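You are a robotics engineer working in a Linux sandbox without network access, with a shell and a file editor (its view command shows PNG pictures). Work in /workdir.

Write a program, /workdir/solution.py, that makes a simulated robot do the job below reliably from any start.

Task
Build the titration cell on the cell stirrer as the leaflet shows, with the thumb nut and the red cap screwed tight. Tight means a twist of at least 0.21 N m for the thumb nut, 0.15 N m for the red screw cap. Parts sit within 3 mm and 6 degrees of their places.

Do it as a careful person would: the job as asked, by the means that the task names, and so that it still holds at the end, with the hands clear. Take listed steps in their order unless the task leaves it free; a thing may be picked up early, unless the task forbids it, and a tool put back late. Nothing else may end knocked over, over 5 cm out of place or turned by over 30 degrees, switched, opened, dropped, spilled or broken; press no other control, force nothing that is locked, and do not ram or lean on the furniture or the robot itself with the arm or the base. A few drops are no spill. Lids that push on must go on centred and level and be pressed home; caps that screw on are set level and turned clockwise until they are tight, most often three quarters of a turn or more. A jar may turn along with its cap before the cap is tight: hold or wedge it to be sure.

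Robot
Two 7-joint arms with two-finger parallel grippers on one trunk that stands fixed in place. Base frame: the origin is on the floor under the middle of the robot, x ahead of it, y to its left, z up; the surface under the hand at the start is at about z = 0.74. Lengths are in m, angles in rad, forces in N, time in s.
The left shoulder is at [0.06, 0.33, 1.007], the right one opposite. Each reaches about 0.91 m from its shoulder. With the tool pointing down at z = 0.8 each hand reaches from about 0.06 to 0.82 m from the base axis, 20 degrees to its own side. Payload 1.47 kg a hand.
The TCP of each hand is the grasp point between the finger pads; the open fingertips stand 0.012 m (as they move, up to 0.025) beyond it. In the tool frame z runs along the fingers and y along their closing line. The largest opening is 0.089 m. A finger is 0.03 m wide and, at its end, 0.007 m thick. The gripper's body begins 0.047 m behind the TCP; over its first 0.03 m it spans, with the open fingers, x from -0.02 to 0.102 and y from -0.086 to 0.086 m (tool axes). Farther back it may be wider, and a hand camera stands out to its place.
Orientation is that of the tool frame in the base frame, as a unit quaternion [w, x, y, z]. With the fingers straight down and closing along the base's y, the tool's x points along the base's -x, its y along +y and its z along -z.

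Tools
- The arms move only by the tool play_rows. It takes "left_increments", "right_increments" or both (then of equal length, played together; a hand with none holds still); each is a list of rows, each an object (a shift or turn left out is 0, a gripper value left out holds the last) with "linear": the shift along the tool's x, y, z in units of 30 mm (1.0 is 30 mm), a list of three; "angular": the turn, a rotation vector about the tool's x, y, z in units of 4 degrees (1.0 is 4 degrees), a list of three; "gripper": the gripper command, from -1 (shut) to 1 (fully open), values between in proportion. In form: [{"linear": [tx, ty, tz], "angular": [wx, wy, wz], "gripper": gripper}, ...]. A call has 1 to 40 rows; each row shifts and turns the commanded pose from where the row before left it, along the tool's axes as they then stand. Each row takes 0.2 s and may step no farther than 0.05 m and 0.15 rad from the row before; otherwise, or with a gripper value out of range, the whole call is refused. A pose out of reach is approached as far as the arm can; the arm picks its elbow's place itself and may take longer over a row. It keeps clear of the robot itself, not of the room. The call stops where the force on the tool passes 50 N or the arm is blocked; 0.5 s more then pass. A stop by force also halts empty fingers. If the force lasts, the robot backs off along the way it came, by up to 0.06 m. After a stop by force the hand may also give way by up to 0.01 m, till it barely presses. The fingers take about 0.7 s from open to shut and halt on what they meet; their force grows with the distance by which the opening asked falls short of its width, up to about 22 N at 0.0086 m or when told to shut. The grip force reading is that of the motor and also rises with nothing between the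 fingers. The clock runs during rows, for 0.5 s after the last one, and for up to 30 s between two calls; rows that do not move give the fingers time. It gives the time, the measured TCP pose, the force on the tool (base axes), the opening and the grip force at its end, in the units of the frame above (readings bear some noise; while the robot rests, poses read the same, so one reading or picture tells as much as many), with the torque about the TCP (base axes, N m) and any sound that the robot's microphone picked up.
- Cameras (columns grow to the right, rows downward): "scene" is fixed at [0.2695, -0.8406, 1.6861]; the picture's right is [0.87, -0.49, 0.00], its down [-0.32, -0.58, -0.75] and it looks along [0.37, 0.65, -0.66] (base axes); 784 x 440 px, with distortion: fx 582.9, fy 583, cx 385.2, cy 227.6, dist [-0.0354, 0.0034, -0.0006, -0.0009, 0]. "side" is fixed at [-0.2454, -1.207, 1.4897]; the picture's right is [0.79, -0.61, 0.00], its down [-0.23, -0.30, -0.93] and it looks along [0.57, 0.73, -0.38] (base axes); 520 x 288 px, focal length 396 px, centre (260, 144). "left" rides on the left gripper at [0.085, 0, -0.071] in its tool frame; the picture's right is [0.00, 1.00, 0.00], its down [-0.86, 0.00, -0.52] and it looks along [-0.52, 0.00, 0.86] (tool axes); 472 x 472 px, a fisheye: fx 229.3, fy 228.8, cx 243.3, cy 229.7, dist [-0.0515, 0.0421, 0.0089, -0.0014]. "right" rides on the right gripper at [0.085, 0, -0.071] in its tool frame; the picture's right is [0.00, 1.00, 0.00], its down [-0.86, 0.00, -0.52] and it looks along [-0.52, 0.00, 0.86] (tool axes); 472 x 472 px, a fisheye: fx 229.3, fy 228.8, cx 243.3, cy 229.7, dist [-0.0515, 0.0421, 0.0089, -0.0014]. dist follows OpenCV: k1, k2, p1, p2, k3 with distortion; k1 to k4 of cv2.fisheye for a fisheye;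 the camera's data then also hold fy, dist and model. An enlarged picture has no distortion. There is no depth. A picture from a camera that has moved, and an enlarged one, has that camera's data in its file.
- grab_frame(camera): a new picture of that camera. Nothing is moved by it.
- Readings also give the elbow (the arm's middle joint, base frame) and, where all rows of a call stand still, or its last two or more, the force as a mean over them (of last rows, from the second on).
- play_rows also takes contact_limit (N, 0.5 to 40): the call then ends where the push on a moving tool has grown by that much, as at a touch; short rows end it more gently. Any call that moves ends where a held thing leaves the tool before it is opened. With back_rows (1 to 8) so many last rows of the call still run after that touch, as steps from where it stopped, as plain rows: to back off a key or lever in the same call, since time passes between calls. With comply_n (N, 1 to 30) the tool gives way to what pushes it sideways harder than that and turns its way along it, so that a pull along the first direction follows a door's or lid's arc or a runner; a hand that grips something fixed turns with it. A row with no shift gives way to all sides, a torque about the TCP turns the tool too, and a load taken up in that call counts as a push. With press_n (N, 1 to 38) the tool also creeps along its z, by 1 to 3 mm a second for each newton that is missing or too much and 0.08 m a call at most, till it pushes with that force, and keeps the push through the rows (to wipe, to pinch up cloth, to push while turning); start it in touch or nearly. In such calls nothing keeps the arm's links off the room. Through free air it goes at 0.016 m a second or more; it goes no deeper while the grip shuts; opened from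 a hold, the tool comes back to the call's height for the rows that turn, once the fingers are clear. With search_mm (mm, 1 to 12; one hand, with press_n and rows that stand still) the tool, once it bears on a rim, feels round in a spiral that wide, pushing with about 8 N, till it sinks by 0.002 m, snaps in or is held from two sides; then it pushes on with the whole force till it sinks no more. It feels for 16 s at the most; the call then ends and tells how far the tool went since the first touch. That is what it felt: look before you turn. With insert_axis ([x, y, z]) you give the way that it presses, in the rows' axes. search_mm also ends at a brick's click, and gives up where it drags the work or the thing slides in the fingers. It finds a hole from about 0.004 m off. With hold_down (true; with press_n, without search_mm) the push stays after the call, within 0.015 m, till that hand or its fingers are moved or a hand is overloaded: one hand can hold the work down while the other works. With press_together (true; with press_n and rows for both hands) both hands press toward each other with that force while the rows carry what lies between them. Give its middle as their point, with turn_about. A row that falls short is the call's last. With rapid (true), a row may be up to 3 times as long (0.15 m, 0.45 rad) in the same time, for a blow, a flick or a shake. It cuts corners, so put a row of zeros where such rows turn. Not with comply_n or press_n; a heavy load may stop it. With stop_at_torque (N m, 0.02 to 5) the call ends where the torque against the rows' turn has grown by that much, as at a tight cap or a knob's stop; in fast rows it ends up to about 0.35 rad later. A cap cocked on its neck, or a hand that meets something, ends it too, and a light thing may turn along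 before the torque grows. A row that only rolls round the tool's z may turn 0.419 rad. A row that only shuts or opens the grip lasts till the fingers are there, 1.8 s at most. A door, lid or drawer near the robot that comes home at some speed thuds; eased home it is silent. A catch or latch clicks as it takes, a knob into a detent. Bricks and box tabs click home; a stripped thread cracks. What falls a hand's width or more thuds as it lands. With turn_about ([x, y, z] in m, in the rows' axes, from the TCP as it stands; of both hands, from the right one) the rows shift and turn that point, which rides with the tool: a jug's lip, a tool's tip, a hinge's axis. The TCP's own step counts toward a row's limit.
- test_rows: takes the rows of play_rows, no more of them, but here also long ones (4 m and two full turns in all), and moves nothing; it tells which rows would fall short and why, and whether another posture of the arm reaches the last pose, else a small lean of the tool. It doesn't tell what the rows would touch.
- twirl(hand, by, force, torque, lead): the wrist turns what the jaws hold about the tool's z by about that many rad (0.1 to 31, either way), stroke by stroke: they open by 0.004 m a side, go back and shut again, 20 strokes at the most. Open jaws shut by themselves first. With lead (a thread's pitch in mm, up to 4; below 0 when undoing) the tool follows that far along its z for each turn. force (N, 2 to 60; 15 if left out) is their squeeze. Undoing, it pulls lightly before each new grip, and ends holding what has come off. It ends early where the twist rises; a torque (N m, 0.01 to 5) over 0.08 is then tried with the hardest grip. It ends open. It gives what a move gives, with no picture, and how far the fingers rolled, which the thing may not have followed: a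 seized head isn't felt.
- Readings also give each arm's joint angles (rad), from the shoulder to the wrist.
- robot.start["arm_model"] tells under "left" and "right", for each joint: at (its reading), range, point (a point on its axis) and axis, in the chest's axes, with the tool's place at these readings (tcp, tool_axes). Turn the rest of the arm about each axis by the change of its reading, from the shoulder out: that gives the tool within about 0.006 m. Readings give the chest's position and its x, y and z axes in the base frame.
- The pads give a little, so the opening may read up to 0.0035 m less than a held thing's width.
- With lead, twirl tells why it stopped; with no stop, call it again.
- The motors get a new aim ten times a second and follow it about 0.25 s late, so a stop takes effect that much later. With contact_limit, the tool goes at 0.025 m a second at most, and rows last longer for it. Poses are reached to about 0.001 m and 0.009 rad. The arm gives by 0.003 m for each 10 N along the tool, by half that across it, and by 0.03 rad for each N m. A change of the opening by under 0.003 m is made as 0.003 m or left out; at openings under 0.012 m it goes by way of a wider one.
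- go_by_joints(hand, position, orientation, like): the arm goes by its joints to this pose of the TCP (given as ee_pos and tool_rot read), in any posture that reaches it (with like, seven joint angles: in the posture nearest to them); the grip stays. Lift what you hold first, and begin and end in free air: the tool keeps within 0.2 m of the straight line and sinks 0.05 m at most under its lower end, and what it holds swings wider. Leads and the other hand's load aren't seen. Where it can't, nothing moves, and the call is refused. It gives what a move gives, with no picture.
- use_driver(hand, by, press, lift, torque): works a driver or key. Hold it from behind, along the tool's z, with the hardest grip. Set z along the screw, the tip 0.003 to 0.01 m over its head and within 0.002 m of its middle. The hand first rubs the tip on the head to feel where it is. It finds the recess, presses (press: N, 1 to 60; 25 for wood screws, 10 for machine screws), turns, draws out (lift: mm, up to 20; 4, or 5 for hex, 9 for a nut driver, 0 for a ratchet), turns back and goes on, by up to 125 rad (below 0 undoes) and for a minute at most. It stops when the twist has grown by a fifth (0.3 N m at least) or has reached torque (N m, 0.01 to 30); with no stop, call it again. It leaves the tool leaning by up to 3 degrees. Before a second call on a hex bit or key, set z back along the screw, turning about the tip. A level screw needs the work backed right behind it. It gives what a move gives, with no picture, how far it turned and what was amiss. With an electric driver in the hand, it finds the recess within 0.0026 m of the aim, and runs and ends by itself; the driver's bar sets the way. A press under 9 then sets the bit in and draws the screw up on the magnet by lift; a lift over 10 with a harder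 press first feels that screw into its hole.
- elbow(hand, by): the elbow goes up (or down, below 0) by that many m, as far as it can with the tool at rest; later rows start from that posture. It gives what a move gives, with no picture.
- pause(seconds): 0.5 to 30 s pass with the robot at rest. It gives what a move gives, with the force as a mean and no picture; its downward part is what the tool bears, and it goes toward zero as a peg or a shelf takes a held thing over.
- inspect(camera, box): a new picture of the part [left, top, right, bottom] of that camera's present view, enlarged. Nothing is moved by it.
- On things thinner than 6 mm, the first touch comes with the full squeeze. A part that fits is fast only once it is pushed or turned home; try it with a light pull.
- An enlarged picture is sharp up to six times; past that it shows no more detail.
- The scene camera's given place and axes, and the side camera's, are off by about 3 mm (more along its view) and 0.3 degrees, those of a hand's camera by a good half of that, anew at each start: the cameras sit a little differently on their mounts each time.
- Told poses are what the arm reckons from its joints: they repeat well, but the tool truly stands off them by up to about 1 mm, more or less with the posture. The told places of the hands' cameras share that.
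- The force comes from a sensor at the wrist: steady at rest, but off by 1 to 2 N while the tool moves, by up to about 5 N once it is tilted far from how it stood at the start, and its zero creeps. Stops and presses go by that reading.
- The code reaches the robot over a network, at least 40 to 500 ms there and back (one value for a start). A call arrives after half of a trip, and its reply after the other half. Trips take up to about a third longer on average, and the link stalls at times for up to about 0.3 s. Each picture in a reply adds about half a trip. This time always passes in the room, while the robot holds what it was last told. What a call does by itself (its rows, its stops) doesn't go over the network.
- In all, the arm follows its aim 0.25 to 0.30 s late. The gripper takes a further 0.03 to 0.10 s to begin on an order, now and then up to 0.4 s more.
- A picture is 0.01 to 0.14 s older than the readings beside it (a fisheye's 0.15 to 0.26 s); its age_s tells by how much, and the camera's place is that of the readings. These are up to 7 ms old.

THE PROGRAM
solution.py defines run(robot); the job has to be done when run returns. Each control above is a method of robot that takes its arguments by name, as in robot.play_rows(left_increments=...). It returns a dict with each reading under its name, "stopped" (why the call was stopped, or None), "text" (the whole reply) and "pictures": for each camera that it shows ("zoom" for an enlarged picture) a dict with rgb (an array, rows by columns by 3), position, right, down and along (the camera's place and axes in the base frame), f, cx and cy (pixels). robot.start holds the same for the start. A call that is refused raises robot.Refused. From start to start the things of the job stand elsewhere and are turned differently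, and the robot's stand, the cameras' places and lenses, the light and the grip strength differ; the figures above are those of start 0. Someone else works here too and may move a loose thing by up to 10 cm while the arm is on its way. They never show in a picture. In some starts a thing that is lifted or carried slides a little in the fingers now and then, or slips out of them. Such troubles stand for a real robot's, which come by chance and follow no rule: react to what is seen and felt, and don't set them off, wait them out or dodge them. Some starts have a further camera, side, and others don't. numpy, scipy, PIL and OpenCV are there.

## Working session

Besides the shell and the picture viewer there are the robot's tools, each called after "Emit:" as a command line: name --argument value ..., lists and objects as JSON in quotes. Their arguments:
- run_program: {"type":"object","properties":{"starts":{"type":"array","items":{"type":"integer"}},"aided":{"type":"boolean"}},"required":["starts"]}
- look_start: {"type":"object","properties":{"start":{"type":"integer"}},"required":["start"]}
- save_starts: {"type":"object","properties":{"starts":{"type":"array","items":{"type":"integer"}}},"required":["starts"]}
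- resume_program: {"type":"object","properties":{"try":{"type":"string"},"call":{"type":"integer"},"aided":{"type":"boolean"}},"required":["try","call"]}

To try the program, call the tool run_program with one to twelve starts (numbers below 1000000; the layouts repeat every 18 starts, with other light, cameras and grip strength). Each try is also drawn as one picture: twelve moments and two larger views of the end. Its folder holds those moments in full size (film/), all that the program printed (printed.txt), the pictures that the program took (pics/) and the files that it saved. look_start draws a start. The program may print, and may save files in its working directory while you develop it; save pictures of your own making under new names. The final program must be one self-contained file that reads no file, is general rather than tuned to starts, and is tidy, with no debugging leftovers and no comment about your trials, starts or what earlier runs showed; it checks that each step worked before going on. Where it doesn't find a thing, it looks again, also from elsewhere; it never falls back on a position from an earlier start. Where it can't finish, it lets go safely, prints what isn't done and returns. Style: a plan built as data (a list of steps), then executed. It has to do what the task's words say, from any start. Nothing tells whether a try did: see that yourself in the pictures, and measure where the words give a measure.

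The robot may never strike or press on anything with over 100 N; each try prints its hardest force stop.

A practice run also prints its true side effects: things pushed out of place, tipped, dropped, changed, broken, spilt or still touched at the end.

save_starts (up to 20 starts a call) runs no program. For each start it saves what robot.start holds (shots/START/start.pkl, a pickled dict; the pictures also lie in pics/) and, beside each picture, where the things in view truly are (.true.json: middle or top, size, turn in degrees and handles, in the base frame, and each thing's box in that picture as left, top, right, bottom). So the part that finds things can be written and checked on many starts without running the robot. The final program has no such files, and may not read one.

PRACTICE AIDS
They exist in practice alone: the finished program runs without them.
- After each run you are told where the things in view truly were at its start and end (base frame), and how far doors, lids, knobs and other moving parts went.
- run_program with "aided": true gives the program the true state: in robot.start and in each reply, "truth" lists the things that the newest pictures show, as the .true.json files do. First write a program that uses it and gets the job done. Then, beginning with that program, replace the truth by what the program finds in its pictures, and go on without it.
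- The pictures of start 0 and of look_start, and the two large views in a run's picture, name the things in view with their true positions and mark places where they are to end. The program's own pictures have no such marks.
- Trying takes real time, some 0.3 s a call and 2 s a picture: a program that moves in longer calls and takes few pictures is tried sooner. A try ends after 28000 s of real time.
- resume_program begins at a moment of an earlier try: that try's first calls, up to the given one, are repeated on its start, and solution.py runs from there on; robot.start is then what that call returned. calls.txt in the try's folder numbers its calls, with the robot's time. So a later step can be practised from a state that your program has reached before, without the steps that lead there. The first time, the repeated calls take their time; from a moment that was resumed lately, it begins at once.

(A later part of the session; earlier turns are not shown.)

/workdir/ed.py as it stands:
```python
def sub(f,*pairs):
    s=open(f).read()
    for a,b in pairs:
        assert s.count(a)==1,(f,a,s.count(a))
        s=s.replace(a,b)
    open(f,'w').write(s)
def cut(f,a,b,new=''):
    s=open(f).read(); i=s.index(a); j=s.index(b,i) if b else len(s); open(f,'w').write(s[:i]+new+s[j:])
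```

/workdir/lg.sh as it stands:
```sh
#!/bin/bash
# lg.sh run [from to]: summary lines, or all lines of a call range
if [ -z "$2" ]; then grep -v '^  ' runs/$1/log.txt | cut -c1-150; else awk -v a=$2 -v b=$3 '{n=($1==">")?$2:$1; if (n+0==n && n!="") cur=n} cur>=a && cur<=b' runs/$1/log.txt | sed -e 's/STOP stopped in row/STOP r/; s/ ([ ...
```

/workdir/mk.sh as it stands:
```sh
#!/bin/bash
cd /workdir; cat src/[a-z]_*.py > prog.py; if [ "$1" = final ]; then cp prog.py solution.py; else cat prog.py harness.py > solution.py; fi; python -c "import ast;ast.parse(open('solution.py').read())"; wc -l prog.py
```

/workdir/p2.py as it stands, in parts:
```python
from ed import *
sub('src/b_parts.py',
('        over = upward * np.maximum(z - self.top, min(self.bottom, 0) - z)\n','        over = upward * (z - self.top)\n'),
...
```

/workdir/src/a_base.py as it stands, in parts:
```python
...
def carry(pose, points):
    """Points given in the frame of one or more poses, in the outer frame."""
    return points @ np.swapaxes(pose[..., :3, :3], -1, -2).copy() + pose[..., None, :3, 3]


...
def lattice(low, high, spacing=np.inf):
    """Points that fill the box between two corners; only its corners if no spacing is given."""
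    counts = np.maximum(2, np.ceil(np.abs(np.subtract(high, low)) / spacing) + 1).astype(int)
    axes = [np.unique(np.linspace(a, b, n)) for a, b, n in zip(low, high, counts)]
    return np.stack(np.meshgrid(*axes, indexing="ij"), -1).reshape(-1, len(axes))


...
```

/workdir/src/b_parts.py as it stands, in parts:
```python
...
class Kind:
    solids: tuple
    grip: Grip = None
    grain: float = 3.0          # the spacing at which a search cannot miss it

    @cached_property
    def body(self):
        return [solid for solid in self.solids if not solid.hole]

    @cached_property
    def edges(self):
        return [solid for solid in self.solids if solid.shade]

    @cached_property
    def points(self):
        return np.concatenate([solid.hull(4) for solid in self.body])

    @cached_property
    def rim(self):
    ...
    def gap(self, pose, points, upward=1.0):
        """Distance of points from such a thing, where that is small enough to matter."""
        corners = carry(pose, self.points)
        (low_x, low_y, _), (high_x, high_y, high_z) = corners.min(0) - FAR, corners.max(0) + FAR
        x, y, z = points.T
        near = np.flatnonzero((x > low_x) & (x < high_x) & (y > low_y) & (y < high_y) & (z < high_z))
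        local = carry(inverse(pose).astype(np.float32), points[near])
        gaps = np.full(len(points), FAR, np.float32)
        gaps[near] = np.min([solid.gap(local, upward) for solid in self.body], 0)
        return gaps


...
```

```bash
cd /workdir; python - <<'E'
import sys; sys.path.insert(0,'/workdir')
from ed import *
sub('src/b_parts.py',('''        corners = carry(pose, self.points)
''','''        corners = carry(pose, self.corners)
'''),('''    @cached_property
    def rim(self):''','''    @cached_property
    def corners(self):
        return lattice(self.points.min(0), self.points.max(0))

    @cached_property
    def rim(self):'''))
E
./mk.sh; time (python tp.py 0,1,2,3,4,5,6,7,8 > /tmp/a.txt 2>&1 & python tp.py 9,10,11,12,13,14,15,16,17 > /tmp/b.txt 2>&1; wait); cat /tmp/a.txt /tmp/b.txt
```

```text
1306 prog.py
0 gl l15:1|di r0:3|ga r15:1|li l0h180:1|th r0:1|S r0/2.3|se r10:2|re l0:1|S l0/2.3|ri r5:2|le r15:3|wi r5:3|bl r25:2|ga r10:1|ge r20:3|dr r10:1
1 gl r5:1|di l0:3|ga r10:1|li l10h170:1|th l15:1|S r0/2.3|se r10:3|re l10:1|S l15/2.3|ri r5:2|le l20:3|wi r5:3|bl l35:2|ga r10:1|ge r15:2|dr r10:1
2 gl l0:0|di l0:2|ga r0:1|li l0h0:1|th r5:1|S l10/2.1|se r5:2|re r0:1|S l0/2.3|ri r5:2|le r0:2|wi r0:2|bl r5:1|ga r0:1|ge r5:2|dr r5:1
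3 gl l15:1|di l15:4|ga r15:2|li l15h30:2|th l30:2|S r35/1.6|se r5:2|re r10:1|S r15/2.1|ri r15:3|le r15:3|wi r15:3|bl r20:2|ga r20:2|ge l35:3|dr r20:1
4 gl r0:0|di l0:2|ga r0:1|li l0h180:1|th r0:1|S r0/2.3|se r5:2|re l0:1|S l0/2.3|ri r0:2|le r0:2|wi r0:2|bl r0:1|ga r0:1|ge r0:1|dr r0:0
5 gl r0:0|di r0:2|ga r0:1|li l15h20:2|th r10:1|S r20/1.9|se r5:2|re r0:1|S r0/2.3|ri r0:2|le r0:2|wi r0:2|bl r5:1|ga r0:1|ge r10:2|dr r5:1
6 gl l10:1|di r0:2|ga r0:1|li l20h10:1|th r10:1|S r25/2.1|se r5:2|re r0:1|S r0/2.3|ri r0:2|le r5:2|wi r5:2|bl r10:1|ga r0:1|ge r10:2|dr r5:1
7 gl r0:0|di l0:2|ga r0:1|li l0h0:1|th l15:1|S r0/2.3|se r5:2|re r0:1|S l0/2.3|ri r0:2|le r0:2|wi r5:2|bl r0:1|ga r0:1|ge r0:1|dr r5:1
8 gl l0:0|di l0:2|ga r15:2|li l5h0:1|th l5:1|S l5/2.3|se r5:2|re r5:1|S l5/2.3|ri r10:2|le r10:3|wi r15:2|bl r20:2|ga r15:1|ge r15:3|dr r15:1
9 gl l0:0|di r0:3|ga r10:2|li l15h-70:2|th l0:1|S r0/2.3|se r10:3|re r15:1|S l0/2.3|ri r5:2|le l10:2|wi l5:2|bl l25:2|ga r10:1|ge r10:2|dr r10:1
10 gl l0:0|di l0:2|ga r15:2|li l0h0:1|th l10:1|S l0/2.3|se r10:3|re l15:1|S l0/2.3|ri r15:3|le r5:2|wi r20:3|bl r15:2|ga r25:2|ge l0:1|dr r15:1
11 gl r0:0|di r0:2|ga r5:1|li l0h180:1|th l15:1|S r0/2.3|se r5:2|re r0:1|S l0/2.3|ri r0:2|le r5:2|wi r0:2|bl r20:2|ga r0:1|ge r5:2|dr r5:1
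12 gl r0:0|di r0:2|ga r5:1|li l20h-120:2|th r0:1|S r0/2.3|se r5:2|re r5:1|S r15/2.1|ri r5:2|le r5:2|wi r0:2|bl r10:2|ga r5:1|ge r5:2|dr r0:0
13 gl l0:0|di r0:2|ga r0:1|li l5h0:1|th l0:1|S r0/2.3|se r5:2|re l0:1|S l0/2.3|ri r0:2|le r0:2|wi r0:2|bl r0:1|ga r0:1|ge l0:1|dr r0:0
14 gl l5:1|di r15:4|ga r10:1|li l0h180:1|th l30:2|S l0/2.3|se r10:3|re r15:1|S l0/2.3|ri l15:3|le r5:2|wi l5:2|bl r10:1|ga r15:2|ge l0:1|dr r5:1
15 gl l5:1|di l0:3|ga r40:3|li l5h-160:2|th l20:1|S l30/1.6|se r30:4|re l10:1|S l0/2.3|ri l25:4|le l20:3|wi l15:2|bl l35:2|ga r40:3|ge l15:2|dr l30:1
16 gl l5:1|di l0:2|ga r0:1|li l10h0:1|th r0:1|S r0/2.3|se r5:2|re l0:1|S r0/2.3|ri r0:2|le r0:2|wi r0:2|bl r0:1|ga r0:1|ge r10:2|dr r0:0
17 gl r0:0|di l15:4|ga r0:1|li r10h180:1|th r5:1|S r15/2.1|se r5:2|re r0:1|S r0/2.3|ri r0:2|le r0:2|wi r0:2|bl r0:1|ga r0:1|ge r0:2|dr r0:0
real	3m38.929s
user	7m4.304s
sys	0m4.398s
```

Emit:
run_program --starts '[36,37,39,40,42,43,44,49,50,51,52,53]' --aided true

```text
start 36: the program ran to its end; ended at 965 s after 581 calls; force stops 0; side effects: none; picture: runs/031_start36/film.png
truly, at the start (base frame, m): cell stirrer middle [0.643, 0.005, 0.831], turned -179.0 degrees; glass cell body middle [0.781, 0.189, 0.79], turned 23.0 degrees; stirring disc middle [0.586, -0.212, 0.745], turned -86.0 degrees; cell lid middle [0.62, 0.265, 0.76], turned 141.0 degrees; rubber septum middle [0.726, -0.309, 0.774], turned -73.0 degrees; wide joint sleeve middle [0.69, -0.195, 0.772], turned -73.0 degrees; narrow joint sleeve middle [0.702, -0.233, 0.772], turned -73.0 degrees; narrow joint sleeve middle [0.714, -0.271, 0.772], turned -73.0 degrees; generator electrode middle [0.742, -0.029, 0.785], turned -32.0 degrees; orange drying tube middle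 [0.751, -0.217, 0.793], turned -73.0 degrees; black indicator electrode middle [0.763, -0.256, 0.796], turned -73.0 degrees; gas inlet tube middle [0.775, -0.294, 0.794], turned -73.0 degrees; thumb nut middle [0.538, 0.07, 0.748], turned 145.0 degrees; red screw cap middle [0.546, -0.006, 0.751], turned -146.0 degrees; electrode holder middle [0.732, -0.244, 0.757], turned -73.0 degrees
truly, at the end (base frame, m): cell stirrer middle [0.643, 0.005, 0.831], turned -179.0 degrees; glass cell body middle [0.642, 0.023, 0.832], turned -17.0 degrees; stirring disc middle [0.642, 0.024, 0.791], turned -75.0 degrees; cell lid middle [0.642, 0.005, 0.896], turned -178.0 degrees; rubber septum middle [0.64, 0.049, 0.917], turned -41.0 degrees; wide joint sleeve middle [0.642, 0.001, 0.893], turned 39.0 degrees; narrow joint sleeve middle [0.667, 0.026, 0.893], turned -92.0 degrees; narrow joint sleeve middle [0.615, 0.024, 0.893], turned -60.0 degrees; generator electrode middle [0.642, 0.001, 0.884], turned -1.0 degrees; orange drying tube middle [0.642, 0.001, 0.948], turned -51.0 degrees; black indicator electrode middle [0.667, 0.026, 0.891], turned -161.0 degrees; gas inlet tube middle [0.616, 0.024, 0.889], turned -22.0 degrees; thumb nut middle [0.644, -0.045, 0.918], turned 122.0 degrees; red screw cap middle [0.64, 0.049, 0.916], turned 110.0 degrees

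start 37: the program ran to its end; ended at 1024 s after 559 calls; force stops 0; side effects: none; picture: runs/031_start37/film.png
truly, at the start (base frame, m): cell stirrer middle [0.66, -0.01, 0.831], turned 168.0 degrees; glass cell body middle [0.456, 0.172, 0.79], turned -45.0 degrees; stirring disc middle [0.685, 0.284, 0.745], turned 0.0 degrees; cell lid middle [0.597, 0.15, 0.76], turned -77.0 degrees; rubber septum middle [0.585, -0.275, 0.774], turned -105.0 degrees; wide joint sleeve middle [0.617, -0.159, 0.772], turned -105.0 degrees; narrow joint sleeve middle [0.606, -0.198, 0.772], turned -105.0 degrees; narrow joint sleeve middle [0.596, -0.236, 0.772], turned -105.0 degrees; generator electrode middle [0.491, -0.212, 0.785], turned 41.0 degrees; orange drying tube middle [0.657, -0.211, 0.793], turned -105.0 degrees; black indicator electrode middle [0.646, -0.25, 0.796], turned -105.0 degrees; gas inlet tube middle [0.635, -0.289, 0.794], turned -105.0 degrees; thumb nut middle [0.733, 0.21, 0.748], turned 132.0 degrees; red screw cap middle [0.53, -0.054, 0.751], turned 21.0 degrees; electrode holder middle [0.626, -0.224, 0.757], turned -105.0 degrees
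truly, at the end (base frame, m): cell stirrer middle [0.66, -0.01, 0.831], turned 168.0 degrees; glass cell body middle [0.663, 0.009, 0.832], turned -46.0 degrees; stirring disc middle [0.663, 0.008, 0.791], turned -33.0 degrees; cell lid middle [0.66, -0.009, 0.896], turned 168.0 degrees; rubber septum middle [0.669, 0.034, 0.917], turned -86.0 degrees; wide joint sleeve middle [0.659, -0.012, 0.893], turned 19.0 degrees; narrow joint sleeve middle [0.69, 0.005, 0.893], turned -108.0 degrees; narrow joint sleeve middle [0.64, 0.016, 0.893], turned -87.0 degrees; generator electrode middle [0.659, -0.011, 0.884], turned 128.0 degrees; orange drying tube middle [0.659, -0.012, 0.948], turned -88.0 degrees; black indicator electrode middle [0.69, 0.005, 0.891], turned -118.0 degrees; gas inlet tube middle [0.64, 0.015, 0.889], turned -78.0 degrees; thumb nut middle [0.649, -0.058, 0.918], turned 92.0 degrees; red screw cap middle [0.669, 0.034, 0.916], turned -150.0 degrees
T 123 the fingers did not close on the lid

start 39: the program ran to its end; ended at 1144 s after 612 calls; force stops 0; side effects: none; picture: runs/031_start39/film.png
truly, at the start (base frame, m): cell stirrer middle [0.712, -0.02, 0.831], turned -91.0 degrees; glass cell body middle [0.624, 0.164, 0.79], turned -164.0 degrees; stirring disc middle [0.528, -0.098, 0.745], turned 179.0 degrees; cell lid middle [0.557, 0.308, 0.76], turned 8.0 degrees; rubber septum middle [0.7, -0.291, 0.774], turned -72.0 degrees; wide joint sleeve middle [0.664, -0.176, 0.772], turned -72.0 degrees; narrow joint sleeve middle [0.676, -0.215, 0.772], turned -72.0 degrees; narrow joint sleeve middle [0.688, -0.253, 0.772], turned -72.0 degrees; generator electrode middle [0.516, -0.038, 0.785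], turned 20.0 degrees; orange drying tube middle [0.726, -0.199, 0.793], turned -72.0 degrees; black indicator electrode middle [0.738, -0.237, 0.796], turned -72.0 degrees; gas inlet tube middle [0.75, -0.275, 0.794], turned -72.0 degrees; thumb nut middle [0.77, 0.193, 0.748], turned -149.0 degrees; red screw cap middle [0.588, 0.069, 0.751], turned 31.0 degrees; brass spacer middle [0.59, -0.605, 0.748], turned 90.0 degrees; brass spacer middle [0.59, -0.555, 0.748], turned 90.0 degrees
truly, at the end (base frame, m): cell stirrer middle [0.712, -0.02, 0.831], turned -90.0 degrees; glass cell body middle [0.695, -0.02, 0.832], turned -175.0 degrees; stirring disc middle [0.696, -0.02, 0.791], turned 146.0 degrees; cell lid middle [0.712, -0.02, 0.896], turned -91.0 degrees; rubber septum middle [0.667, -0.019, 0.917], turned -50.0 degrees; wide joint sleeve middle [0.715, -0.021, 0.893], turned -97.0 degrees; narrow joint sleeve middle [0.693, 0.006, 0.893], turned -52.0 degrees; narrow joint sleeve middle [0.692, -0.045, 0.893], turned -101.0 degrees; generator electrode middle [0.715, -0.021, 0.884], turned -42.0 degrees; orange drying tube middle [0.715, -0.021, 0.948], turned -54.0 degrees; black indicator electrode middle [0.693, 0.006, 0.891], turned 36.0 degrees; gas inlet tube middle [0.692, -0.045, 0.889], turned -105.0 degrees; thumb nut middle [0.762, -0.021, 0.918], turned -156.0 degrees; red screw cap middle [0.668, -0.02, 0.916], turned 174.0 degrees

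start 40: the program ran to its end; ended at 950 s after 601 calls; force stops 0; side effects: none; picture: runs/031_start40/film.png
truly, at the start (base frame, m): cell stirrer middle [0.386, -0.149, 0.831], turned 114.0 degrees; glass cell body middle [0.383, 0.099, 0.79], turned 38.0 degrees; stirring disc middle [0.608, 0.143, 0.745], turned 132.0 degrees; cell lid middle [0.469, 0.301, 0.76], turned -99.0 degrees; rubber septum middle [0.565, -0.304, 0.774], turned -99.0 degrees; wide joint sleeve middle [0.582, -0.185, 0.772], turned -99.0 degrees; narrow joint sleeve middle [0.576, -0.225, 0.772], turned -99.0 degrees; narrow joint sleeve middle [0.571, -0.265, 0.772], turned -99.0 degrees; generator electrode middle [0.678, -0.075, 0.785], turned 149.0 degrees; orange drying tube middle [0.628, -0.233, 0.793], turned -99.0 degrees; black indicator electrode middle [0.622, -0.272, 0.796], turned -99.0 degrees; gas inlet tube middle [0.616, -0.312, 0.794], turned -99.0 degrees; thumb nut middle [0.407, -0.036, 0.748], turned 164.0 degrees; red screw cap middle [0.605, 0.025, 0.751], turned -106.0 degrees; electrode holder middle [0.599, -0.249, 0.757], turned -99.0 degrees; turntable knob middle [0.5, -0.495, 0.748], turned 90.0 degrees
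truly, at the end (base frame, m): cell stirrer middle [0.386, -0.149, 0.831], turned 114.0 degrees; glass cell body middle [0.403, -0.141, 0.832], turned 12.0 degrees; stirring disc middle [0.404, -0.14, 0.791], turned 97.0 degrees; cell lid middle [0.386, -0.149, 0.896], turned 114.0 degrees; rubber septum middle [0.427, -0.13, 0.917], turned -84.0 degrees; wide joint sleeve middle [0.384, -0.149, 0.893], turned -83.0 degrees; narrow joint sleeve middle [0.416, -0.163, 0.893], turned -102.0 degrees; narrow joint sleeve middle [0.394, -0.116, 0.893], turned 132.0 degrees; generator electrode middle [0.384, -0.149, 0.884], turned 154.0 degrees; orange drying tube middle [0.385, -0.149, 0.948], turned -83.0 degrees; black indicator electrode middle [0.416, -0.163, 0.891], turned -103.0 degrees; gas inlet tube middle [0.394, -0.116, 0.889], turned -123.0 degrees; thumb nut middle [0.34, -0.17, 0.918], turned 53.0 degrees; red screw cap middle [0.427, -0.13, 0.916], turned 43.0 degrees

start 42: the program ran to its end; ended at 975 s after 539 calls; force stops 0; side effects: none; picture: runs/031_start42/film.png
truly, at the start (base frame, m): cell stirrer middle [0.668, -0.079, 0.831], turned -100.0 degrees; glass cell body middle [0.689, 0.082, 0.79], turned -12.0 degrees; stirring disc middle [0.539, 0.111, 0.745], turned 141.0 degrees; cell lid middle [0.574, 0.307, 0.76], turned 45.0 degrees; rubber septum middle [0.615, -0.315, 0.774], turned -98.0 degrees; wide joint sleeve middle [0.631, -0.196, 0.772], turned -98.0 degrees; narrow joint sleeve middle [0.626, -0.236, 0.772], turned -98.0 degrees; narrow joint sleeve middle [0.621, -0.276, 0.772], turned -98.0 degrees; generator electrode middle [0.47, -0.275, 0.785], turned 90.0 degrees; orange drying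 tube middle [0.678, -0.243, 0.793], turned -98.0 degrees; black indicator electrode middle [0.672, -0.282, 0.796], turned -98.0 degrees; gas inlet tube middle [0.667, -0.322, 0.794], turned -98.0 degrees; thumb nut middle [0.507, 0.196, 0.748], turned 178.0 degrees; red screw cap middle [0.486, -0.207, 0.751], turned -174.0 degrees; brass spacer middle [0.54, -0.605, 0.748], turned 90.0 degrees; brass spacer middle [0.54, -0.655, 0.748], turned 90.0 degrees
truly, at the end (base frame, m): cell stirrer middle [0.668, -0.079, 0.831], turned -101.0 degrees; glass cell body middle [0.65, -0.075, 0.832], turned -23.0 degrees; stirring disc middle [0.65, -0.075, 0.791], turned 140.0 degrees; cell lid middle [0.668, -0.079, 0.896], turned -101.0 degrees; rubber septum middle [0.624, -0.07, 0.917], turned -71.0 degrees; wide joint sleeve middle [0.671, -0.079, 0.893], turned -108.0 degrees; narrow joint sleeve middle [0.653, -0.049, 0.893], turned -75.0 degrees; narrow joint sleeve middle [0.643, -0.1, 0.893], turned 112.0 degrees; generator electrode middle [0.671, -0.079, 0.884], turned 70.0 degrees; orange drying tube middle [0.671, -0.079, 0.948], turned -78.0 degrees; black indicator electrode middle [0.653, -0.049, 0.891], turned -148.0 degrees; gas inlet tube middle [0.644, -0.1, 0.889], turned 16.0 degrees; thumb nut middle [0.717, -0.088, 0.918], turned 130.0 degrees; red screw cap middle [0.624, -0.07, 0.916], turned -19.0 degrees

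start 43: the program ran to its end; ended at 920 s after 537 calls; force stops 0; side effects: none; picture: runs/031_start43/film.png
truly, at the start (base frame, m): cell stirrer middle [0.609, -0.068, 0.831], turned -92.0 degrees; glass cell body middle [0.418, 0.094, 0.79], turned -56.0 degrees; stirring disc middle [0.639, 0.152, 0.745], turned -39.0 degrees; cell lid middle [0.75, 0.244, 0.76], turned -75.0 degrees; rubber septum middle [0.668, -0.28, 0.774], turned -114.0 degrees; wide joint sleeve middle [0.716, -0.17, 0.772], turned -114.0 degrees; narrow joint sleeve middle [0.7, -0.206, 0.772], turned -114.0 degrees; narrow joint sleeve middle [0.684, -0.243, 0.772], turned -114.0 degrees; generator electrode middle [0.588, -0.235, 0.785], turned -61.0 degrees; orange drying tube middle [0.748, -0.228, 0.793], turned -114.0 degrees; black indicator electrode middle [0.731, -0.264, 0.796], turned -114.0 degrees; gas inlet tube middle [0.715, -0.301, 0.794], turned -114.0 degrees; thumb nut middle [0.693, 0.059, 0.748], turned 168.0 degrees; red screw cap middle [0.476, -0.07, 0.751], turned 26.0 degrees; electrode holder middle [0.716, -0.235, 0.757], turned -114.0 degrees; turntable knob middle [0.55, -0.545, 0.748], turned 90.0 degrees
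truly, at the end (base frame, m): cell stirrer middle [0.609, -0.068, 0.831], turned -92.0 degrees; glass cell body middle [0.591, -0.067, 0.832], turned -98.0 degrees; stirring disc middle [0.592, -0.068, 0.791], turned -29.0 degrees; cell lid middle [0.609, -0.068, 0.896], turned -92.0 degrees; rubber septum middle [0.565, -0.067, 0.917], turned -84.0 degrees; wide joint sleeve middle [0.613, -0.068, 0.893], turned -124.0 degrees; narrow joint sleeve middle [0.59, -0.042, 0.893], turned -134.0 degrees; narrow joint sleeve middle [0.589, -0.093, 0.893], turned 116.0 degrees; generator electrode middle [0.613, -0.068, 0.884], turned -72.0 degrees; orange drying tube middle [0.613, -0.068, 0.948], turned -85.0 degrees; black indicator electrode middle [0.591, -0.042, 0.891], turned -114.0 degrees; gas inlet tube middle [0.589, -0.093, 0.889], turned -165.0 degrees; thumb nut middle [0.659, -0.07, 0.918], turned 136.0 degrees; red screw cap middle [0.565, -0.067, 0.916], turned -178.0 degrees

start 44: the program ran to its end; ended at 1057 s after 606 calls; force stops 0; side effects: none; picture: runs/031_start44/film.png
truly, at the start (base frame, m): cell stirrer middle [0.658, 0.047, 0.831], turned -24.0 degrees; glass cell body middle [0.463, 0.027, 0.79], turned 14.0 degrees; stirring disc middle [0.605, 0.195, 0.745], turned 153.0 degrees; cell lid middle [0.684, 0.342, 0.76], turned 65.0 degrees; rubber septum middle [0.616, -0.286, 0.774], turned -100.0 degrees; wide joint sleeve middle [0.637, -0.168, 0.772], turned -100.0 degrees; narrow joint sleeve middle [0.63, -0.207, 0.772], turned -100.0 degrees; narrow joint sleeve middle [0.623, -0.246, 0.772], turned -100.0 degrees; generator electrode middle [0.499, -0.214, 0.785], turned 90.0 degrees;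 orange drying tube middle [0.681, -0.216, 0.793], turned -100.0 degrees; black indicator electrode middle [0.674, -0.256, 0.796], turned -100.0 degrees; gas inlet tube middle [0.667, -0.295, 0.794], turned -100.0 degrees; thumb nut middle [0.495, 0.181, 0.748], turned -37.0 degrees; red screw cap middle [0.558, -0.335, 0.751], turned 45.0 degrees; electrode holder middle [0.652, -0.231, 0.757], turned -100.0 degrees; turntable knob middle [0.5, -0.495, 0.748], turned 90.0 degrees
truly, at the end (base frame, m): cell stirrer middle [0.657, 0.047, 0.831], turned -24.0 degrees; glass cell body middle [0.65, 0.031, 0.832], turned -20.0 degrees; stirring disc middle [0.651, 0.031, 0.791], turned 150.0 degrees; cell lid middle [0.657, 0.047, 0.896], turned -24.0 degrees; rubber septum middle [0.639, 0.006, 0.917], turned -75.0 degrees; wide joint sleeve middle [0.658, 0.049, 0.893], turned -43.0 degrees; narrow joint sleeve middle [0.626, 0.038, 0.893], turned -7.0 degrees; narrow joint sleeve middle [0.672, 0.018, 0.893], turned -83.0 degrees; generator electrode middle [0.659, 0.049, 0.884], turned 106.0 degrees; orange drying tube middle [0.659, 0.049, 0.948], turned -85.0 degrees; black indicator electrode middle [0.626, 0.038, 0.891], turned -96.0 degrees; gas inlet tube middle [0.672, 0.018, 0.889], turned -75.0 degrees; thumb nut middle [0.677, 0.093, 0.918], turned -57.0 degrees; red screw cap middle [0.639, 0.006, 0.916], turned -122.0 degrees
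T 164 the fingers did not close on the lid

start 49: the program ran to its end; ended at 1003 s after 580 calls; force stops 0; side effects: none; picture: runs/031_start49/film.png
truly, at the start (base frame, m): cell stirrer middle [0.502, -0.011, 0.831], turned -95.0 degrees; glass cell body middle [0.563, 0.33, 0.79], turned 27.0 degrees; stirring disc middle [0.463, 0.118, 0.745], turned -43.0 degrees; cell lid middle [0.782, 0.247, 0.76], turned -87.0 degrees; rubber septum middle [0.55, -0.292, 0.774], turned -100.0 degrees; wide joint sleeve middle [0.571, -0.174, 0.772], turned -100.0 degrees; narrow joint sleeve middle [0.564, -0.213, 0.772], turned -100.0 degrees; narrow joint sleeve middle [0.557, -0.253, 0.772], turned -100.0 degrees; generator electrode middle [0.572, -0.108, 0.785], turned 62.0 degrees; orange drying tube middle [0.615, -0.222, 0.793], turned -100.0 degrees; black indicator electrode middle [0.608, -0.261, 0.796], turned -100.0 degrees; gas inlet tube middle [0.602, -0.301, 0.794], turned -100.0 degrees; thumb nut middle [0.632, 0.233, 0.748], turned -134.0 degrees; red screw cap middle [0.585, 0.144, 0.751], turned -107.0 degrees; electrode holder middle [0.586, -0.237, 0.757], turned -100.0 degrees; turntable knob middle [0.55, -0.495, 0.748], turned 90.0 degrees
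truly, at the end (base frame, m): cell stirrer middle [0.502, -0.011, 0.831], turned -95.0 degrees; glass cell body middle [0.484, -0.01, 0.832], turned 12.0 degrees; stirring disc middle [0.484, -0.01, 0.791], turned -61.0 degrees; cell lid middle [0.502, -0.011, 0.896], turned -95.0 degrees; rubber septum middle [0.457, -0.007, 0.917], turned -66.0 degrees; wide joint sleeve middle [0.505, -0.012, 0.893], turned -124.0 degrees; narrow joint sleeve middle [0.484, 0.016, 0.893], turned -152.0 degrees; narrow joint sleeve middle [0.48, -0.035, 0.893], turned -115.0 degrees; generator electrode middle [0.506, -0.012, 0.884], turned 98.0 degrees; orange drying tube middle [0.506, -0.012, 0.948], turned -71.0 degrees; black indicator electrode middle [0.484, 0.017, 0.891], turned -135.0 degrees; gas inlet tube middle [0.48, -0.035, 0.889], turned -155.0 degrees; thumb nut middle [0.552, -0.016, 0.918], turned -177.0 degrees; red screw cap middle [0.458, -0.008, 0.916], turned 34.0 degrees
T 137 the lid does not go in
T 335 the fingers did not close on the red cap

start 50: the program ran to its end; ended at 546 s after 311 calls; force stops 0; side effects: none; picture: runs/031_start50/film.png
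truly, at the start (base frame, m): cell stirrer middle [0.571, 0.09, 0.831], turned 107.0 degrees; glass cell body middle [0.728, 0.156, 0.79], turned 10.0 degrees; stirring disc middle [0.729, -0.029, 0.745], turned -131.0 degrees; cell lid middle [0.72, 0.343, 0.76], turned -98.0 degrees; rubber septum middle [0.54, -0.258, 0.774], turned -106.0 degrees; wide joint sleeve middle [0.572, -0.142, 0.772], turned -106.0 degrees; narrow joint sleeve middle [0.562, -0.181, 0.772], turned -106.0 degrees; narrow joint sleeve middle [0.551, -0.219, 0.772], turned -106.0 degrees; generator electrode middle [0.449, -0.162, 0.785], turned -32.0 degrees; orange drying tube middle [0.612, -0.195, 0.793], turned -106.0 degrees; black indicator electrode middle [0.601, -0.233, 0.796], turned -106.0 degrees; gas inlet tube middle [0.59, -0.272, 0.794], turned -106.0 degrees; thumb nut middle [0.79, 0.016, 0.748], turned 78.0 degrees; red screw cap middle [0.661, -0.344, 0.751], turned -46.0 degrees; electrode holder middle [0.581, -0.207, 0.757], turned -106.0 degrees
truly, at the end (base frame, m): cell stirrer middle [0.571, 0.09, 0.831], turned 107.0 degrees; glass cell body middle [0.589, 0.096, 0.832], turned 7.0 degrees; stirring disc middle [0.595, 0.089, 0.791], turned -117.0 degrees; cell lid middle [0.717, 0.347, 0.76], turned -94.0 degrees; rubber septum middle [0.54, -0.258, 0.774], turned -105.0 degrees; wide joint sleeve middle [0.572, -0.142, 0.772], turned -105.0 degrees; narrow joint sleeve middle [0.562, -0.181, 0.772], turned -105.0 degrees; narrow joint sleeve middle [0.551, -0.219, 0.772], turned -105.0 degrees; generator electrode middle [0.449, -0.162, 0.785], turned -32.0 degrees; orange drying tube middle [0.612, -0.195, 0.793], turned -105.0 degrees; black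 indicator electrode middle [0.601, -0.233, 0.796], turned -105.0 degrees; gas inlet tube middle [0.636, -0.009, 0.747], turned -133.0 degrees; thumb nut middle [0.79, 0.016, 0.748], turned 78.0 degrees; red screw cap middle [0.661, -0.344, 0.751], turned -46.0 degrees
T 128 the gas tube slipped out of the fingers
T 189 the gas tube does not stay where it is seen
T 194 the disc is not seen in the glass
T 199 the disc is not seen in the glass
Could not centre the disc: the disc is not seen in the glass.
T 219 the lid does not go in
T 247 the lid does not go in
T 274 the lid does not go in
T 302 the lid does not go in
Could not fit the lid: the lid does not go in.
Not done: fit the lid; fit the thumb nut; screw the thumb nut tight; fit the septum; fit the red cap; screw the red cap tight; fit the right sleeve; fit the left sleeve; fit the wide sleeve; fit the black electrode; fit the gas tube; fit the generator; fit the drying tube; take the hands away.

start 51: the program ran to its end; ended at 886 s after 588 calls; force stops 0; side effects: none; picture: runs/031_start51/film.png
truly, at the start (base frame, m): cell stirrer middle [0.734, 0.158, 0.831], turned -109.0 degrees; glass cell body middle [0.571, 0.126, 0.79], turned 130.0 degrees; stirring disc middle [0.555, 0.015, 0.745], turned -60.0 degrees; cell lid middle [0.747, 0.328, 0.76], turned 147.0 degrees; rubber septum middle [0.659, -0.266, 0.774], turned -72.0 degrees; wide joint sleeve middle [0.622, -0.152, 0.772], turned -72.0 degrees; narrow joint sleeve middle [0.634, -0.19, 0.772], turned -72.0 degrees; narrow joint sleeve middle [0.647, -0.228, 0.772], turned -72.0 degrees; generator electrode middle [0.649, 0.019, 0.785], turned 33.0 degrees; orange drying tube middle [0.684, -0.174, 0.793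], turned -72.0 degrees; black indicator electrode middle [0.696, -0.213, 0.796], turned -72.0 degrees; gas inlet tube middle [0.708, -0.251, 0.794], turned -72.0 degrees; thumb nut middle [0.759, 0.039, 0.748], turned 120.0 degrees; red screw cap middle [0.659, -0.046, 0.751], turned -160.0 degrees; brass spacer middle [0.64, -0.655, 0.748], turned 90.0 degrees; brass spacer middle [0.64, -0.605, 0.748], turned 90.0 degrees
truly, at the end (base frame, m): cell stirrer middle [0.734, 0.157, 0.831], turned -110.0 degrees; glass cell body middle [0.717, 0.164, 0.832], turned 153.0 degrees; stirring disc middle [0.719, 0.176, 0.796], turned -15.0 degrees; cell lid middle [0.734, 0.157, 0.896], turned -109.0 degrees; rubber septum middle [0.692, 0.172, 0.917], turned -82.0 degrees; wide joint sleeve middle [0.736, 0.156, 0.893], turned -53.0 degrees; narrow joint sleeve middle [0.723, 0.188, 0.893], turned -13.0 degrees; narrow joint sleeve middle [0.707, 0.139, 0.893], turned -104.0 degrees; generator electrode middle [0.736, 0.157, 0.884], turned 41.0 degrees; orange drying tube middle [0.736, 0.157, 0.948], turned -44.0 degrees; black indicator electrode middle [0.724, 0.188, 0.891], turned -14.0 degrees; gas inlet tube middle [0.707, 0.139, 0.889], turned -53.0 degrees; thumb nut middle [0.781, 0.14, 0.918], turned 104.0 degrees; red screw cap middle [0.692, 0.172, 0.916], turned 60.0 degrees
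T 113 the disc is not seen in the glass
T 119 the disc is not seen in the glass
T 125 the disc is not seen in the glass
T 131 the disc is not seen in the glass
Could not centre the disc: the disc is not seen in the glass.

start 52: the program ran to its end; ended at 773 s after 424 calls; force stops 0; side effects: kc sleeve right is still touched; picture: runs/031_start52/film.png
truly, at the start (base frame, m): cell stirrer middle [0.472, -0.07, 0.831], turned 12.0 degrees; glass cell body middle [0.68, 0.037, 0.79], turned 56.0 degrees; stirring disc middle [0.504, 0.277, 0.745], turned 154.0 degrees; cell lid middle [0.77, 0.244, 0.76], turned -46.0 degrees; rubber septum middle [0.593, -0.233, 0.774], turned -116.0 degrees; wide joint sleeve middle [0.646, -0.125, 0.772], turned -116.0 degrees; narrow joint sleeve middle [0.628, -0.161, 0.772], turned -116.0 degrees; narrow joint sleeve middle [0.611, -0.197, 0.772], turned -116.0 degrees; generator electrode middle [0.718, -0.06, 0.785], turned 140.0 degrees; orange drying tube middle [0.675, -0.184, 0.793], turned -116.0 degrees; black indicator electrode middle [0.657, -0.22, 0.796], turned -116.0 degrees; gas inlet tube middle [0.64, -0.256, 0.794], turned -116.0 degrees; thumb nut middle [0.48, 0.158, 0.748], turned -129.0 degrees; red screw cap middle [0.55, 0.087, 0.751], turned -140.0 degrees; electrode holder middle [0.643, -0.191, 0.757], turned -116.0 degrees; turntable knob middle [0.55, -0.445, 0.748], turned 90.0 degrees
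truly, at the end (base frame, m): cell stirrer middle [0.468, -0.075, 0.831], turned 11.0 degrees; glass cell body middle [0.471, -0.092, 0.832], turned 36.0 degrees; stirring disc middle [0.472, -0.093, 0.791], turned 116.0 degrees; cell lid middle [0.468, -0.075, 0.896], turned 11.0 degrees; rubber septum middle [0.477, -0.118, 0.917], turned -105.0 degrees; wide joint sleeve middle [0.646, -0.125, 0.772], turned -116.0 degrees; narrow joint sleeve middle [0.628, -0.161, 0.772], turned -116.0 degrees; narrow joint sleeve middle [0.611, -0.197, 0.873], turned -116.0 degrees; generator electrode middle [0.718, -0.06, 0.785], turned 140.0 degrees; orange drying tube middle [0.675, -0.184, 0.793], turned -116.0 degrees; black indicator electrode middle [0.657, -0.22, 0.796], turned -116.0 degrees; gas inlet tube middle [0.64, -0.256, 0.794], turned -116.0 degrees; thumb nut middle [0.459, -0.026, 0.918], turned -156.0 degrees; red screw cap middle [0.476, -0.118, 0.916], turned 9.0 degrees; electrode holder middle [0.643, -0.191, 0.757], turned -116.0 degrees; turntable knob middle [0.55, -0.445, 0.748], turned 90.0 degrees
T 325 the red cap is not seen in its place
T 417 the right sleeve cannot be brought to its place
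Could not fit the right sleeve: the right sleeve cannot be brought to its place.
Could not take the hands away: the right sleeve cannot be brought to its place.
Not done: fit the right sleeve; fit the left sleeve; fit the wide sleeve; fit the black electrode; fit the gas tube; fit the generator; fit the drying tube; take the hands away.

start 53: the program ran to its end; ended at 958 s after 539 calls; force stops 0; side effects: none; picture: runs/031_start53/film.png
truly, at the start (base frame, m): cell stirrer middle [0.647, -0.106, 0.831], turned -91.0 degrees; glass cell body middle [0.442, -0.021, 0.79], turned -156.0 degrees; stirring disc middle [0.539, 0.343, 0.745], turned 113.0 degrees; cell lid middle [0.625, 0.136, 0.76], turned -124.0 degrees; rubber septum middle [0.569, -0.329, 0.774], turned -90.0 degrees; wide joint sleeve middle [0.569, -0.209, 0.772], turned -90.0 degrees; narrow joint sleeve middle [0.569, -0.249, 0.772], turned -90.0 degrees; narrow joint sleeve middle [0.569, -0.289, 0.772], turned -90.0 degrees; generator electrode middle [0.526, -0.104, 0.785], turned -153.0 degrees; orange drying tube middle [0.621, -0.249, 0.793], turned -90.0 degrees; black indicator electrode middle [0.621, -0.289, 0.796], turned -90.0 degrees; gas inlet tube middle [0.621, -0.329, 0.794], turned -90.0 degrees; thumb nut middle [0.377, 0.099, 0.748], turned 134.0 degrees; red screw cap middle [0.491, -0.23, 0.751], turned 48.0 degrees; electrode holder middle [0.595, -0.269, 0.757], turned -90.0 degrees
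truly, at the end (base frame, m): cell stirrer middle [0.647, -0.106, 0.831], turned -91.0 degrees; glass cell body middle [0.629, -0.106, 0.832], turned 173.0 degrees; stirring disc middle [0.629, -0.106, 0.791], turned 131.0 degrees; cell lid middle [0.647, -0.106, 0.896], turned -91.0 degrees; rubber septum middle [0.603, -0.105, 0.917], turned -70.0 degrees; wide joint sleeve middle [0.65, -0.106, 0.893], turned -101.0 degrees; narrow joint sleeve middle [0.628, -0.08, 0.893], turned -5.0 degrees; narrow joint sleeve middle [0.627, -0.131, 0.893], turned 109.0 degrees; generator electrode middle [0.651, -0.106, 0.884], turned 76.0 degrees; orange drying tube middle [0.65, -0.106, 0.948], turned -81.0 degrees; black indicator electrode middle [0.628, -0.08, 0.891], turned -141.0 degrees; gas inlet tube middle [0.627, -0.131, 0.889], turned -131.0 degrees; thumb nut middle [0.697, -0.107, 0.918], turned 84.0 degrees; red screw cap middle [0.603, -0.105, 0.916], turned -133.0 degrees
```

```bash
cd /workdir; python ev.py 031 | cut -c1-330 | grep -v "SEEK gas\|search rack" | head -120
```

```text
# 031_start36 nut/cap calls [101, 52] cam [[0.4, 1.5, -1.9], [-2.4, 1.1, 2.1]] off ['[-6.1, 3.2]', '[0.4, -0.0]']
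   329 t feel fit the septum call
   455 t feel fit the left sleeve
# 031_start37 nut/cap calls [114, 49] cam [[0.7, 1.1, 0.9], [2.6, 1.8, 0.1]] off ['[-0.7, 0.6]']
   !! TROUBLE 123 the fingers did not close on the lid
   > 128 search lid 0.73 moved [41.0, 73.0] cpu 0.1 err [-1.0, 0.7, 0.0] tilt 0 yaw -0.1
   307 t feel fit the septum call
# 031_start39 nut/cap calls [140, 59] cam [[1.5, 1.5, -0.4], [-0.3, -0.7, 0.2]] off ['[1.4, -0.9]', '[1.2, -0.1]']
# 031_start40 nut/cap calls [101, 59] cam [[-1.1, 1.2, 5.4], [1.9, -0.3, -0.4]] off ['[9.3, 2.6]', '[1.5, 0.4]', '[1.4, 1.0]', '[0.8, 1.2]']
   349 t feel fit the septum call
# 031_start42 nut/cap calls [114, 52] cam [[0.6, 0.1, -0.3], [-1.1, -2.0, 0.5]] off ['[0.2, -0.5]']
   298 t feel fit the septum call
# 031_start43 nut/cap calls [106, 58] cam [[-1.3, -1.0, 1.9], [0.4, -0.8, 0.6]] off ['[1.2, -0.8]']
# 031_start44 nut/cap calls [112, 52] cam [[1.5, 0.7, 0.8], [2.4, -1.4, -3.1]] off ['[-1.7, 0.1]', '[0.8, 0.5]']
   !! TROUBLE 164 the fingers did not close on the lid
   > 182 search lid 0.63 moved [-12.0, -86.0] cpu 0.2 err [0.7, 1.2, 0.0] tilt 0 yaw 1.0
   > SEEK lid [687.9, 248.9, 740.0] err [0.7, 1.2, 0.0] tilt 0 yaw 1.0
# 031_start49 nut/cap calls [105, 53] cam [[0.3, -1.2, -2.4], [-1.3, -0.2, 4.7]] off ['[-0.2, -0.9]']
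   133 fit the lid call 11 hold [1.2, -0.3, 6.1] tilt 1
   135 hold lid was [1.2, -0.3, 4.6] tilt 0/1 yaw 0.3 fit 0.38 [1.2, -0.2, -2.0] tilt 0/1 yaw 0.4 head -95 w 18.0
   > 137 lower short 40.1 False
   !! TROUBLE 137 the lid does not go in
   140 hold lid was [1.5, 1.3, 3.3] tilt 0/2 yaw 2.4 fit 0.35 [1.2, -0.9, -1.3] tilt 0/2 yaw -0.0 head -94 w 18.0
   !! TROUBLE 335 the fingers did not close on the red cap
   > 340 search red cap 0.81 moved [33.0, 59.0] cpu 0.0 err [0.0, 0.6, 0.0] tilt 0
# 031_start50 nut/cap calls [] cam [[0.3, 2.4, -0.6], [-2.2, 0.5, 2.5]] off ['[5.5, -7.4]', '[5.7, -7.3]']
   !! TROUBLE 128 the gas tube slipped out of the fingers
   !! LOST gas tube [590.2, 4.7, 1009.8] [{'name': 'gas inlet tube', 'centre': [0.636, -0.009, 0.747], 'size': [0.015, 0.015, 0.1], 'yaw': -133.0, 'tilt': 87, 'foot_top_z': [0.734, 0.76]}]
   !! TROUBLE 189 the gas tube does not stay where it is seen
   !! TROUBLE 194 the disc is not seen in the glass
   !! TROUBLE 199 the disc is not seen in the glass
   > 219 lower short 36.0 False
   !! TROUBLE 219 the lid does not go in
   > 226 lower short 2.2 True
   243 fit the lid call 22 hold [-0.7, -0.1, 3.1] tilt 1
   245 hold lid was [-0.5, -0.7, 2.6] tilt 0/1 yaw 1.9 fit 0.35 [-0.8, 0.2, -1.4] tilt 0/1 yaw 0.7 head -73 w 18.0
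   > 247 lower short 33.6 False
   !! TROUBLE 247 the lid does not go in
   250 hold lid was [0.3, 0.9, -3.2] tilt 0/1 yaw 1.4 fit 0.36 [0.2, 1.2, -2.6] tilt 0/1 yaw 0.9 head -72 w 18.0
   > 253 lower short -2.0 True
   > 274 lower short 35.9 False
   !! TROUBLE 274 the lid does not go in
   > 281 lower short 1.6 True
   > 302 lower short 36.5 False
   !! TROUBLE 302 the lid does not go in
   305 hold lid was [0.2, 0.2, -1.4] tilt 0/1 yaw 0.7 fit 0.33 [0.2, 0.0, -1.4] tilt 0/1 yaw 0.7 head -73 w 18.0
# 031_start51 nut/cap calls [138, 47] cam [[-0.2, 0.4, -0.4], [-0.1, -0.3, -1.3]] off []
   > 64 search glass 0.82 moved [-90.0, -5.0] cpu 0.1 err [1.2, -0.0, 0.0] tilt 0
   !! TROUBLE 113 the disc is not seen in the glass
   !! TROUBLE 119 the disc is not seen in the glass
   !! TROUBLE 125 the disc is not seen in the glass
   !! TROUBLE 131 the disc is not seen in the glass
   > 440 lower short 1.4 True
# 031_start52 nut/cap calls [102, 56] cam [[1.0, 0.7, 2.2], [2.9, 0.1, -2.3]] off ['[0.8, -0.7]']
   286 t feel fit the septum call
   313 t feel fit the red cap cal
   !! TROUBLE 325 the red cap is not seen in its place
   344 t feel fit the red cap cal
   !! TROUBLE 417 the right sleeve cannot be brought to its place
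# 031_start53 nut/cap calls [112, 53] cam [[-1.1, -0.5, -0.2], [-1.9, -0.4, 3.0]] off ['[-1.1, 0.3]']
   290 fit the septum call hold [0.1, -0.8, 0.0] tilt 8
   416 t feel fit the left sleeve
```

```bash
cd /workdir; ./lg.sh 031_start50 104 130 220; ./lg.sh 031_start50 203 221 220
```

```text
  104 t198 r play9 {'conta': 4.0} p[589.2, 99.2, 884.0] d[0.0, 0.6, 0.2] F[-0.3, -0.1, 0.0] T[0.01, -0.04, 0.0] w20.1/28  
  105 t200 r play7 {'conta': 4.0} p[589.4, 98.9, 865.9] d[0.2, 0.3, 0.1] F[0.0, 0.0, 0.1] T[0.0, 0.01, 0.0] w20.1/27  
  106 t202 r play1 {'grip': 25.0} p[589.3, 98.9, 866.0] d[0.1, 0.3, 0.2] F[-0.3, -0.1, 0.3] T[0.02, -0.03, 0.0] w24.5/0  
  107 t204 r play8  p[589.0, 98.4, 925.2] d[-0.2, -0.2, -0.6] F[-0.3, -0.1, 0.4] T[0.02, -0.03, 0.0] w24.5/0  
  108 t206 r paus  p[589.1, 98.4, 925.2] d[-0.1, -0.2, -0.6] F[0.0, 0.0, 0.3] T[0.0, 0.02, 0.01] w24.5/0  
> 109 measure disc score 0.86/0.95 moved [5.6, -8.1] head 37 err [-1.7, 0.5, -0.0] tilt 0 
== centre the disc call 109
  110 t208 r go_b  p[582.7, 56.7, 955.5] d F[0.2, 0.6, 0.5] T[-0.09, 0.05, -0.01] w24.5/0  
  111 t209 r paus  p[582.9, 56.5, 955.8] d[-0.0, -0.2, -0.0] F[-0.3, 0.1, 0.2] T[-0.02, -0.03, -0.01] w24.5/0  
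> 112 measure glass score 0.71/0.74 moved [-0.3, -0.0] head 37 err [-1.7, 1.5, -0.0] tilt 0 
  113 t211 r paus  p[582.8, 56.5, 955.9] d[-0.1, -0.2, 0.1] F[-0.2, -0.1, 0.0] T[0.02, -0.02, 0.0] w24.5/0  
> 114 measure disc score 0.91/0.95 moved [5.5, -7.4] head 37 err [-2.2, 1.1, -0.0] tilt 0 
> 114 offset [5.5, -7.4]
> plan gas tube right cost 1.2 lean 10 head 70 p[-1.5, -4.1, 99.4] cpu 0.7
  115 t214 r go_b  p[525.3, -277.1, 1069.5] d F[-0.1, 0.0, 0.4] T[0.0, 0.01, 0.0] w24.5/0  
  116 t216 r paus  p[525.3, -276.8, 1069.2] d[0.1, -0.3, -0.3] F[-0.2, 0.1, 0.7] T[-0.01, 0.0, 0.0] w24.5/0  
  118 t218 r play1 {'grip': 25.0} p[525.2, -276.8, 1069.2] d[0.0, -0.3, -0.3] F[-0.2, 0.0, 0.3] T[0.01, -0.01, 0.01] w24.5/0  
  119 t220 r go_b  p[587.0, -273.5, 887.3] d F[-0.3, 0.8, 0.5] T[-0.13, -0.04, 0.0] w24.5/0  
  120 t222 r paus  p[587.1, -273.6, 887.5] d[-0.0, -0.4, 0.1] F[-0.1, -0.2, 0.1] T[0.02, -0.02, 0.01] w24.5/0  
> 121 measure gas tube score 0.72/0.72 moved [1.2, -2.0] head 70 err [-0.2, 0.9, -0.0] tilt 0 
  122 t223 r play1  p[588.6, -276.0, 887.5] d[0.3, -0.8, 0.1] F[0.1, -0.1, 0.5] T[0.0, 0.02, 0.01] w24.5/0  
  123 t226 r play6 {'conta': 6.0} p[588.3, -275.4, 860.7] d[-0.0, -0.2, -0.7] F[-0.4, 0.1, 0.6] T[-0.03, -0.06, -0.01] w24.5/0  
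  124 t228 r play7 {'conta': 6.0} p[588.1, -275.6, 843.6] d[-0.2, -0.4, 0.2] F[0.1, 0.2, 0.2] T[-0.03, 0.01, 0.01] w24.5/0  
  125 t230 r play1 {'grip': 0.0} p[588.1, -275.6, 843.7] d[-0.2, -0.4, 0.3] F[0.2, 0.1, 0.4] T[0.0, 0.02, 0.01] w14.8/28  
  126 t232 r play7  p[587.9, -275.6, 893.3] d[-0.4, -0.4, -0.1] F[-0.4, 0.1, 0.6] T[-0.03, -0.05, -0.01] w14.8/28  
> seating lean 10 head 36 p[586.8, 90.2, 896.7] cost 1.0
  127 t233 r go_b  p[587.7, -276.3, 954.3] d F[-0.2, -0.1, 0.8] T[-0.01, -0.02, 0.0] w14.8/28  
  128 t236 r go_b  p[590.2, 4.7, 1009.8] d F[2.2, -2.5, -0.4] T[0.27, 0.22, 0.09] w0.0/23 STOP stopped (right hand): the held thing left the tool
!! TROUBLE 128 the gas tube slipped out of the fingers
!! LOST gas tube [590.2, 4.7, 1009.8] [{'name': 'gas inlet tube', 'centre': [0.636, -0.009, 0.747], 'size': [0.015, 0.015, 0.1], 'yaw': -133.0, 'tilt': 87, 'foot_top_z': [0.734, 0.76]}]
  130 t238 r play1 {'grip': 20.0} p[585.5, 10.8, 1010.5] d[-4.7, 6.1, 0.7] F[-0.5, -0.1, 0.3] T[0.01, -0.07, 0.0] w20.1/0  
  204 t347 l play1 {'grip': 28.0} p[639.0, 348.5, 1069.4] d[-0.1, -0.1, -0.1] F[0.2, 0.1, 0.0] T[-0.02, 0.03, 0.0] w28.4/0  
  205 t350 l go_b  p[676.7, 354.4, 884.9] d F[-0.2, -0.4, -0.2] T[0.06, -0.04, 0.01] w28.4/0  
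  206 t351 l paus  p[676.5, 354.1, 885.1] d[0.3, -0.4, 0.1] F[-0.2, -0.1, -0.2] T[0.02, -0.02, 0.0] w28.4/0  
> 207 measure lid score 0.45/0.58 moved [-0.9, -3.8] head 82 err [-0.1, 1.4, 0.0] tilt 0 yaw 0.6 
  208 t353 l play1  p[675.4, 350.8, 884.7] d[0.1, 0.4, -0.3] F[-0.4, -0.4, -0.2] T[0.07, -0.06, 0.0] w28.4/0  
  209 t357 l play16 {'conta': 6.0} p[675.5, 350.3, 805.2] d[0.2, -0.1, 0.2] F[-0.3, -0.3, -0.1] T[0.06, -0.06, 0.0] w28.4/0  
  210 t360 l play7 {'conta': 6.0} p[675.3, 350.5, 786.5] d[-0.0, 0.1, -0.5] F[-0.2, -0.2, -0.1] T[0.02, -0.03, 0.0] w28.4/0  
  211 t361 l play1 {'grip': 0.0} p[675.4, 350.5, 786.8] d[0.1, 0.1, -0.2] F[-0.1, -0.2, 0.2] T[0.01, -0.07, 0.02] w18.0/28  
  212 t363 l play3  p[675.1, 350.7, 806.7] d[-0.2, 0.3, -0.3] F[-0.3, -0.5, -1.3] T[0.08, -0.02, 0.0] w18.0/28  
> seating lean 0 head -74 p[614.4, 104.9, 921.8] cost 0.6
  213 t367 l go_b  p[597.6, 162.6, 1099.7] d F[0.0, -0.6, -1.2] T[0.1, -0.02, 0.0] w18.0/28  
  214 t368 l paus  p[597.7, 162.6, 1099.8] d[0.1, 0.1, 0.0] F[0.0, -0.4, -1.2] T[0.07, -0.02, 0.0] w18.0/27  
> 215 measure stirrer score 0.42/0.46 moved [1.4, -0.7] head -74 err [1.6, 1.4, -0.0] tilt 0 yaw -0.2 | hold err [-0.5, 1.0, -0.0] tilt 0 yaw 0.4
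  216 t370 l paus  p[597.7, 162.6, 1099.8] d[0.1, 0.1, 0.0] F[0.0, -0.4, -1.2] T[0.07, -0.03, 0.0] w18.0/28  
> 217 hold lid was [-0.5, 1.0, 0.5] tilt 0/0 yaw 0.4 fit 0.34 [-0.3, 0.5, -0.9] tilt 0/0 yaw 1.0 head -74 w 18.0
  218 t372 l go_b  p[616.3, 104.7, 979.4] d F[-0.3, -0.8, -1.2] T[0.11, -0.06, 0.0] w18.0/28  
  219 t375 l play10 {'conta': 5.0} p[615.5, 104.3, 957.8] d[-0.2, -0.1, 26.0] F[-0.9, -0.8, -0.6] T[0.03, 0.02, 0.02] w18.0/28 STOP r 7 touch
> 219 lower short 36.0 False
!! TROUBLE 219 the lid does not go in
  220 t376 l play3  p[615.8, 104.4, 978.7] d[0.3, 0.1, 0.9] F[-0.3, -0.4, -1.2] T[0.08, -0.08, 0.0] w18.0/28  
> seating lean 0 head 82 p[675.4, 350.5, 786.8] cost 0.6
  221 t378 l paus  p[615.8, 104.4, 978.5] d[0.3, 0.1, 0.7] F[-0.4, -0.4, -1.1] T[0.08, -0.08, 0.0] w18.0/28  
```

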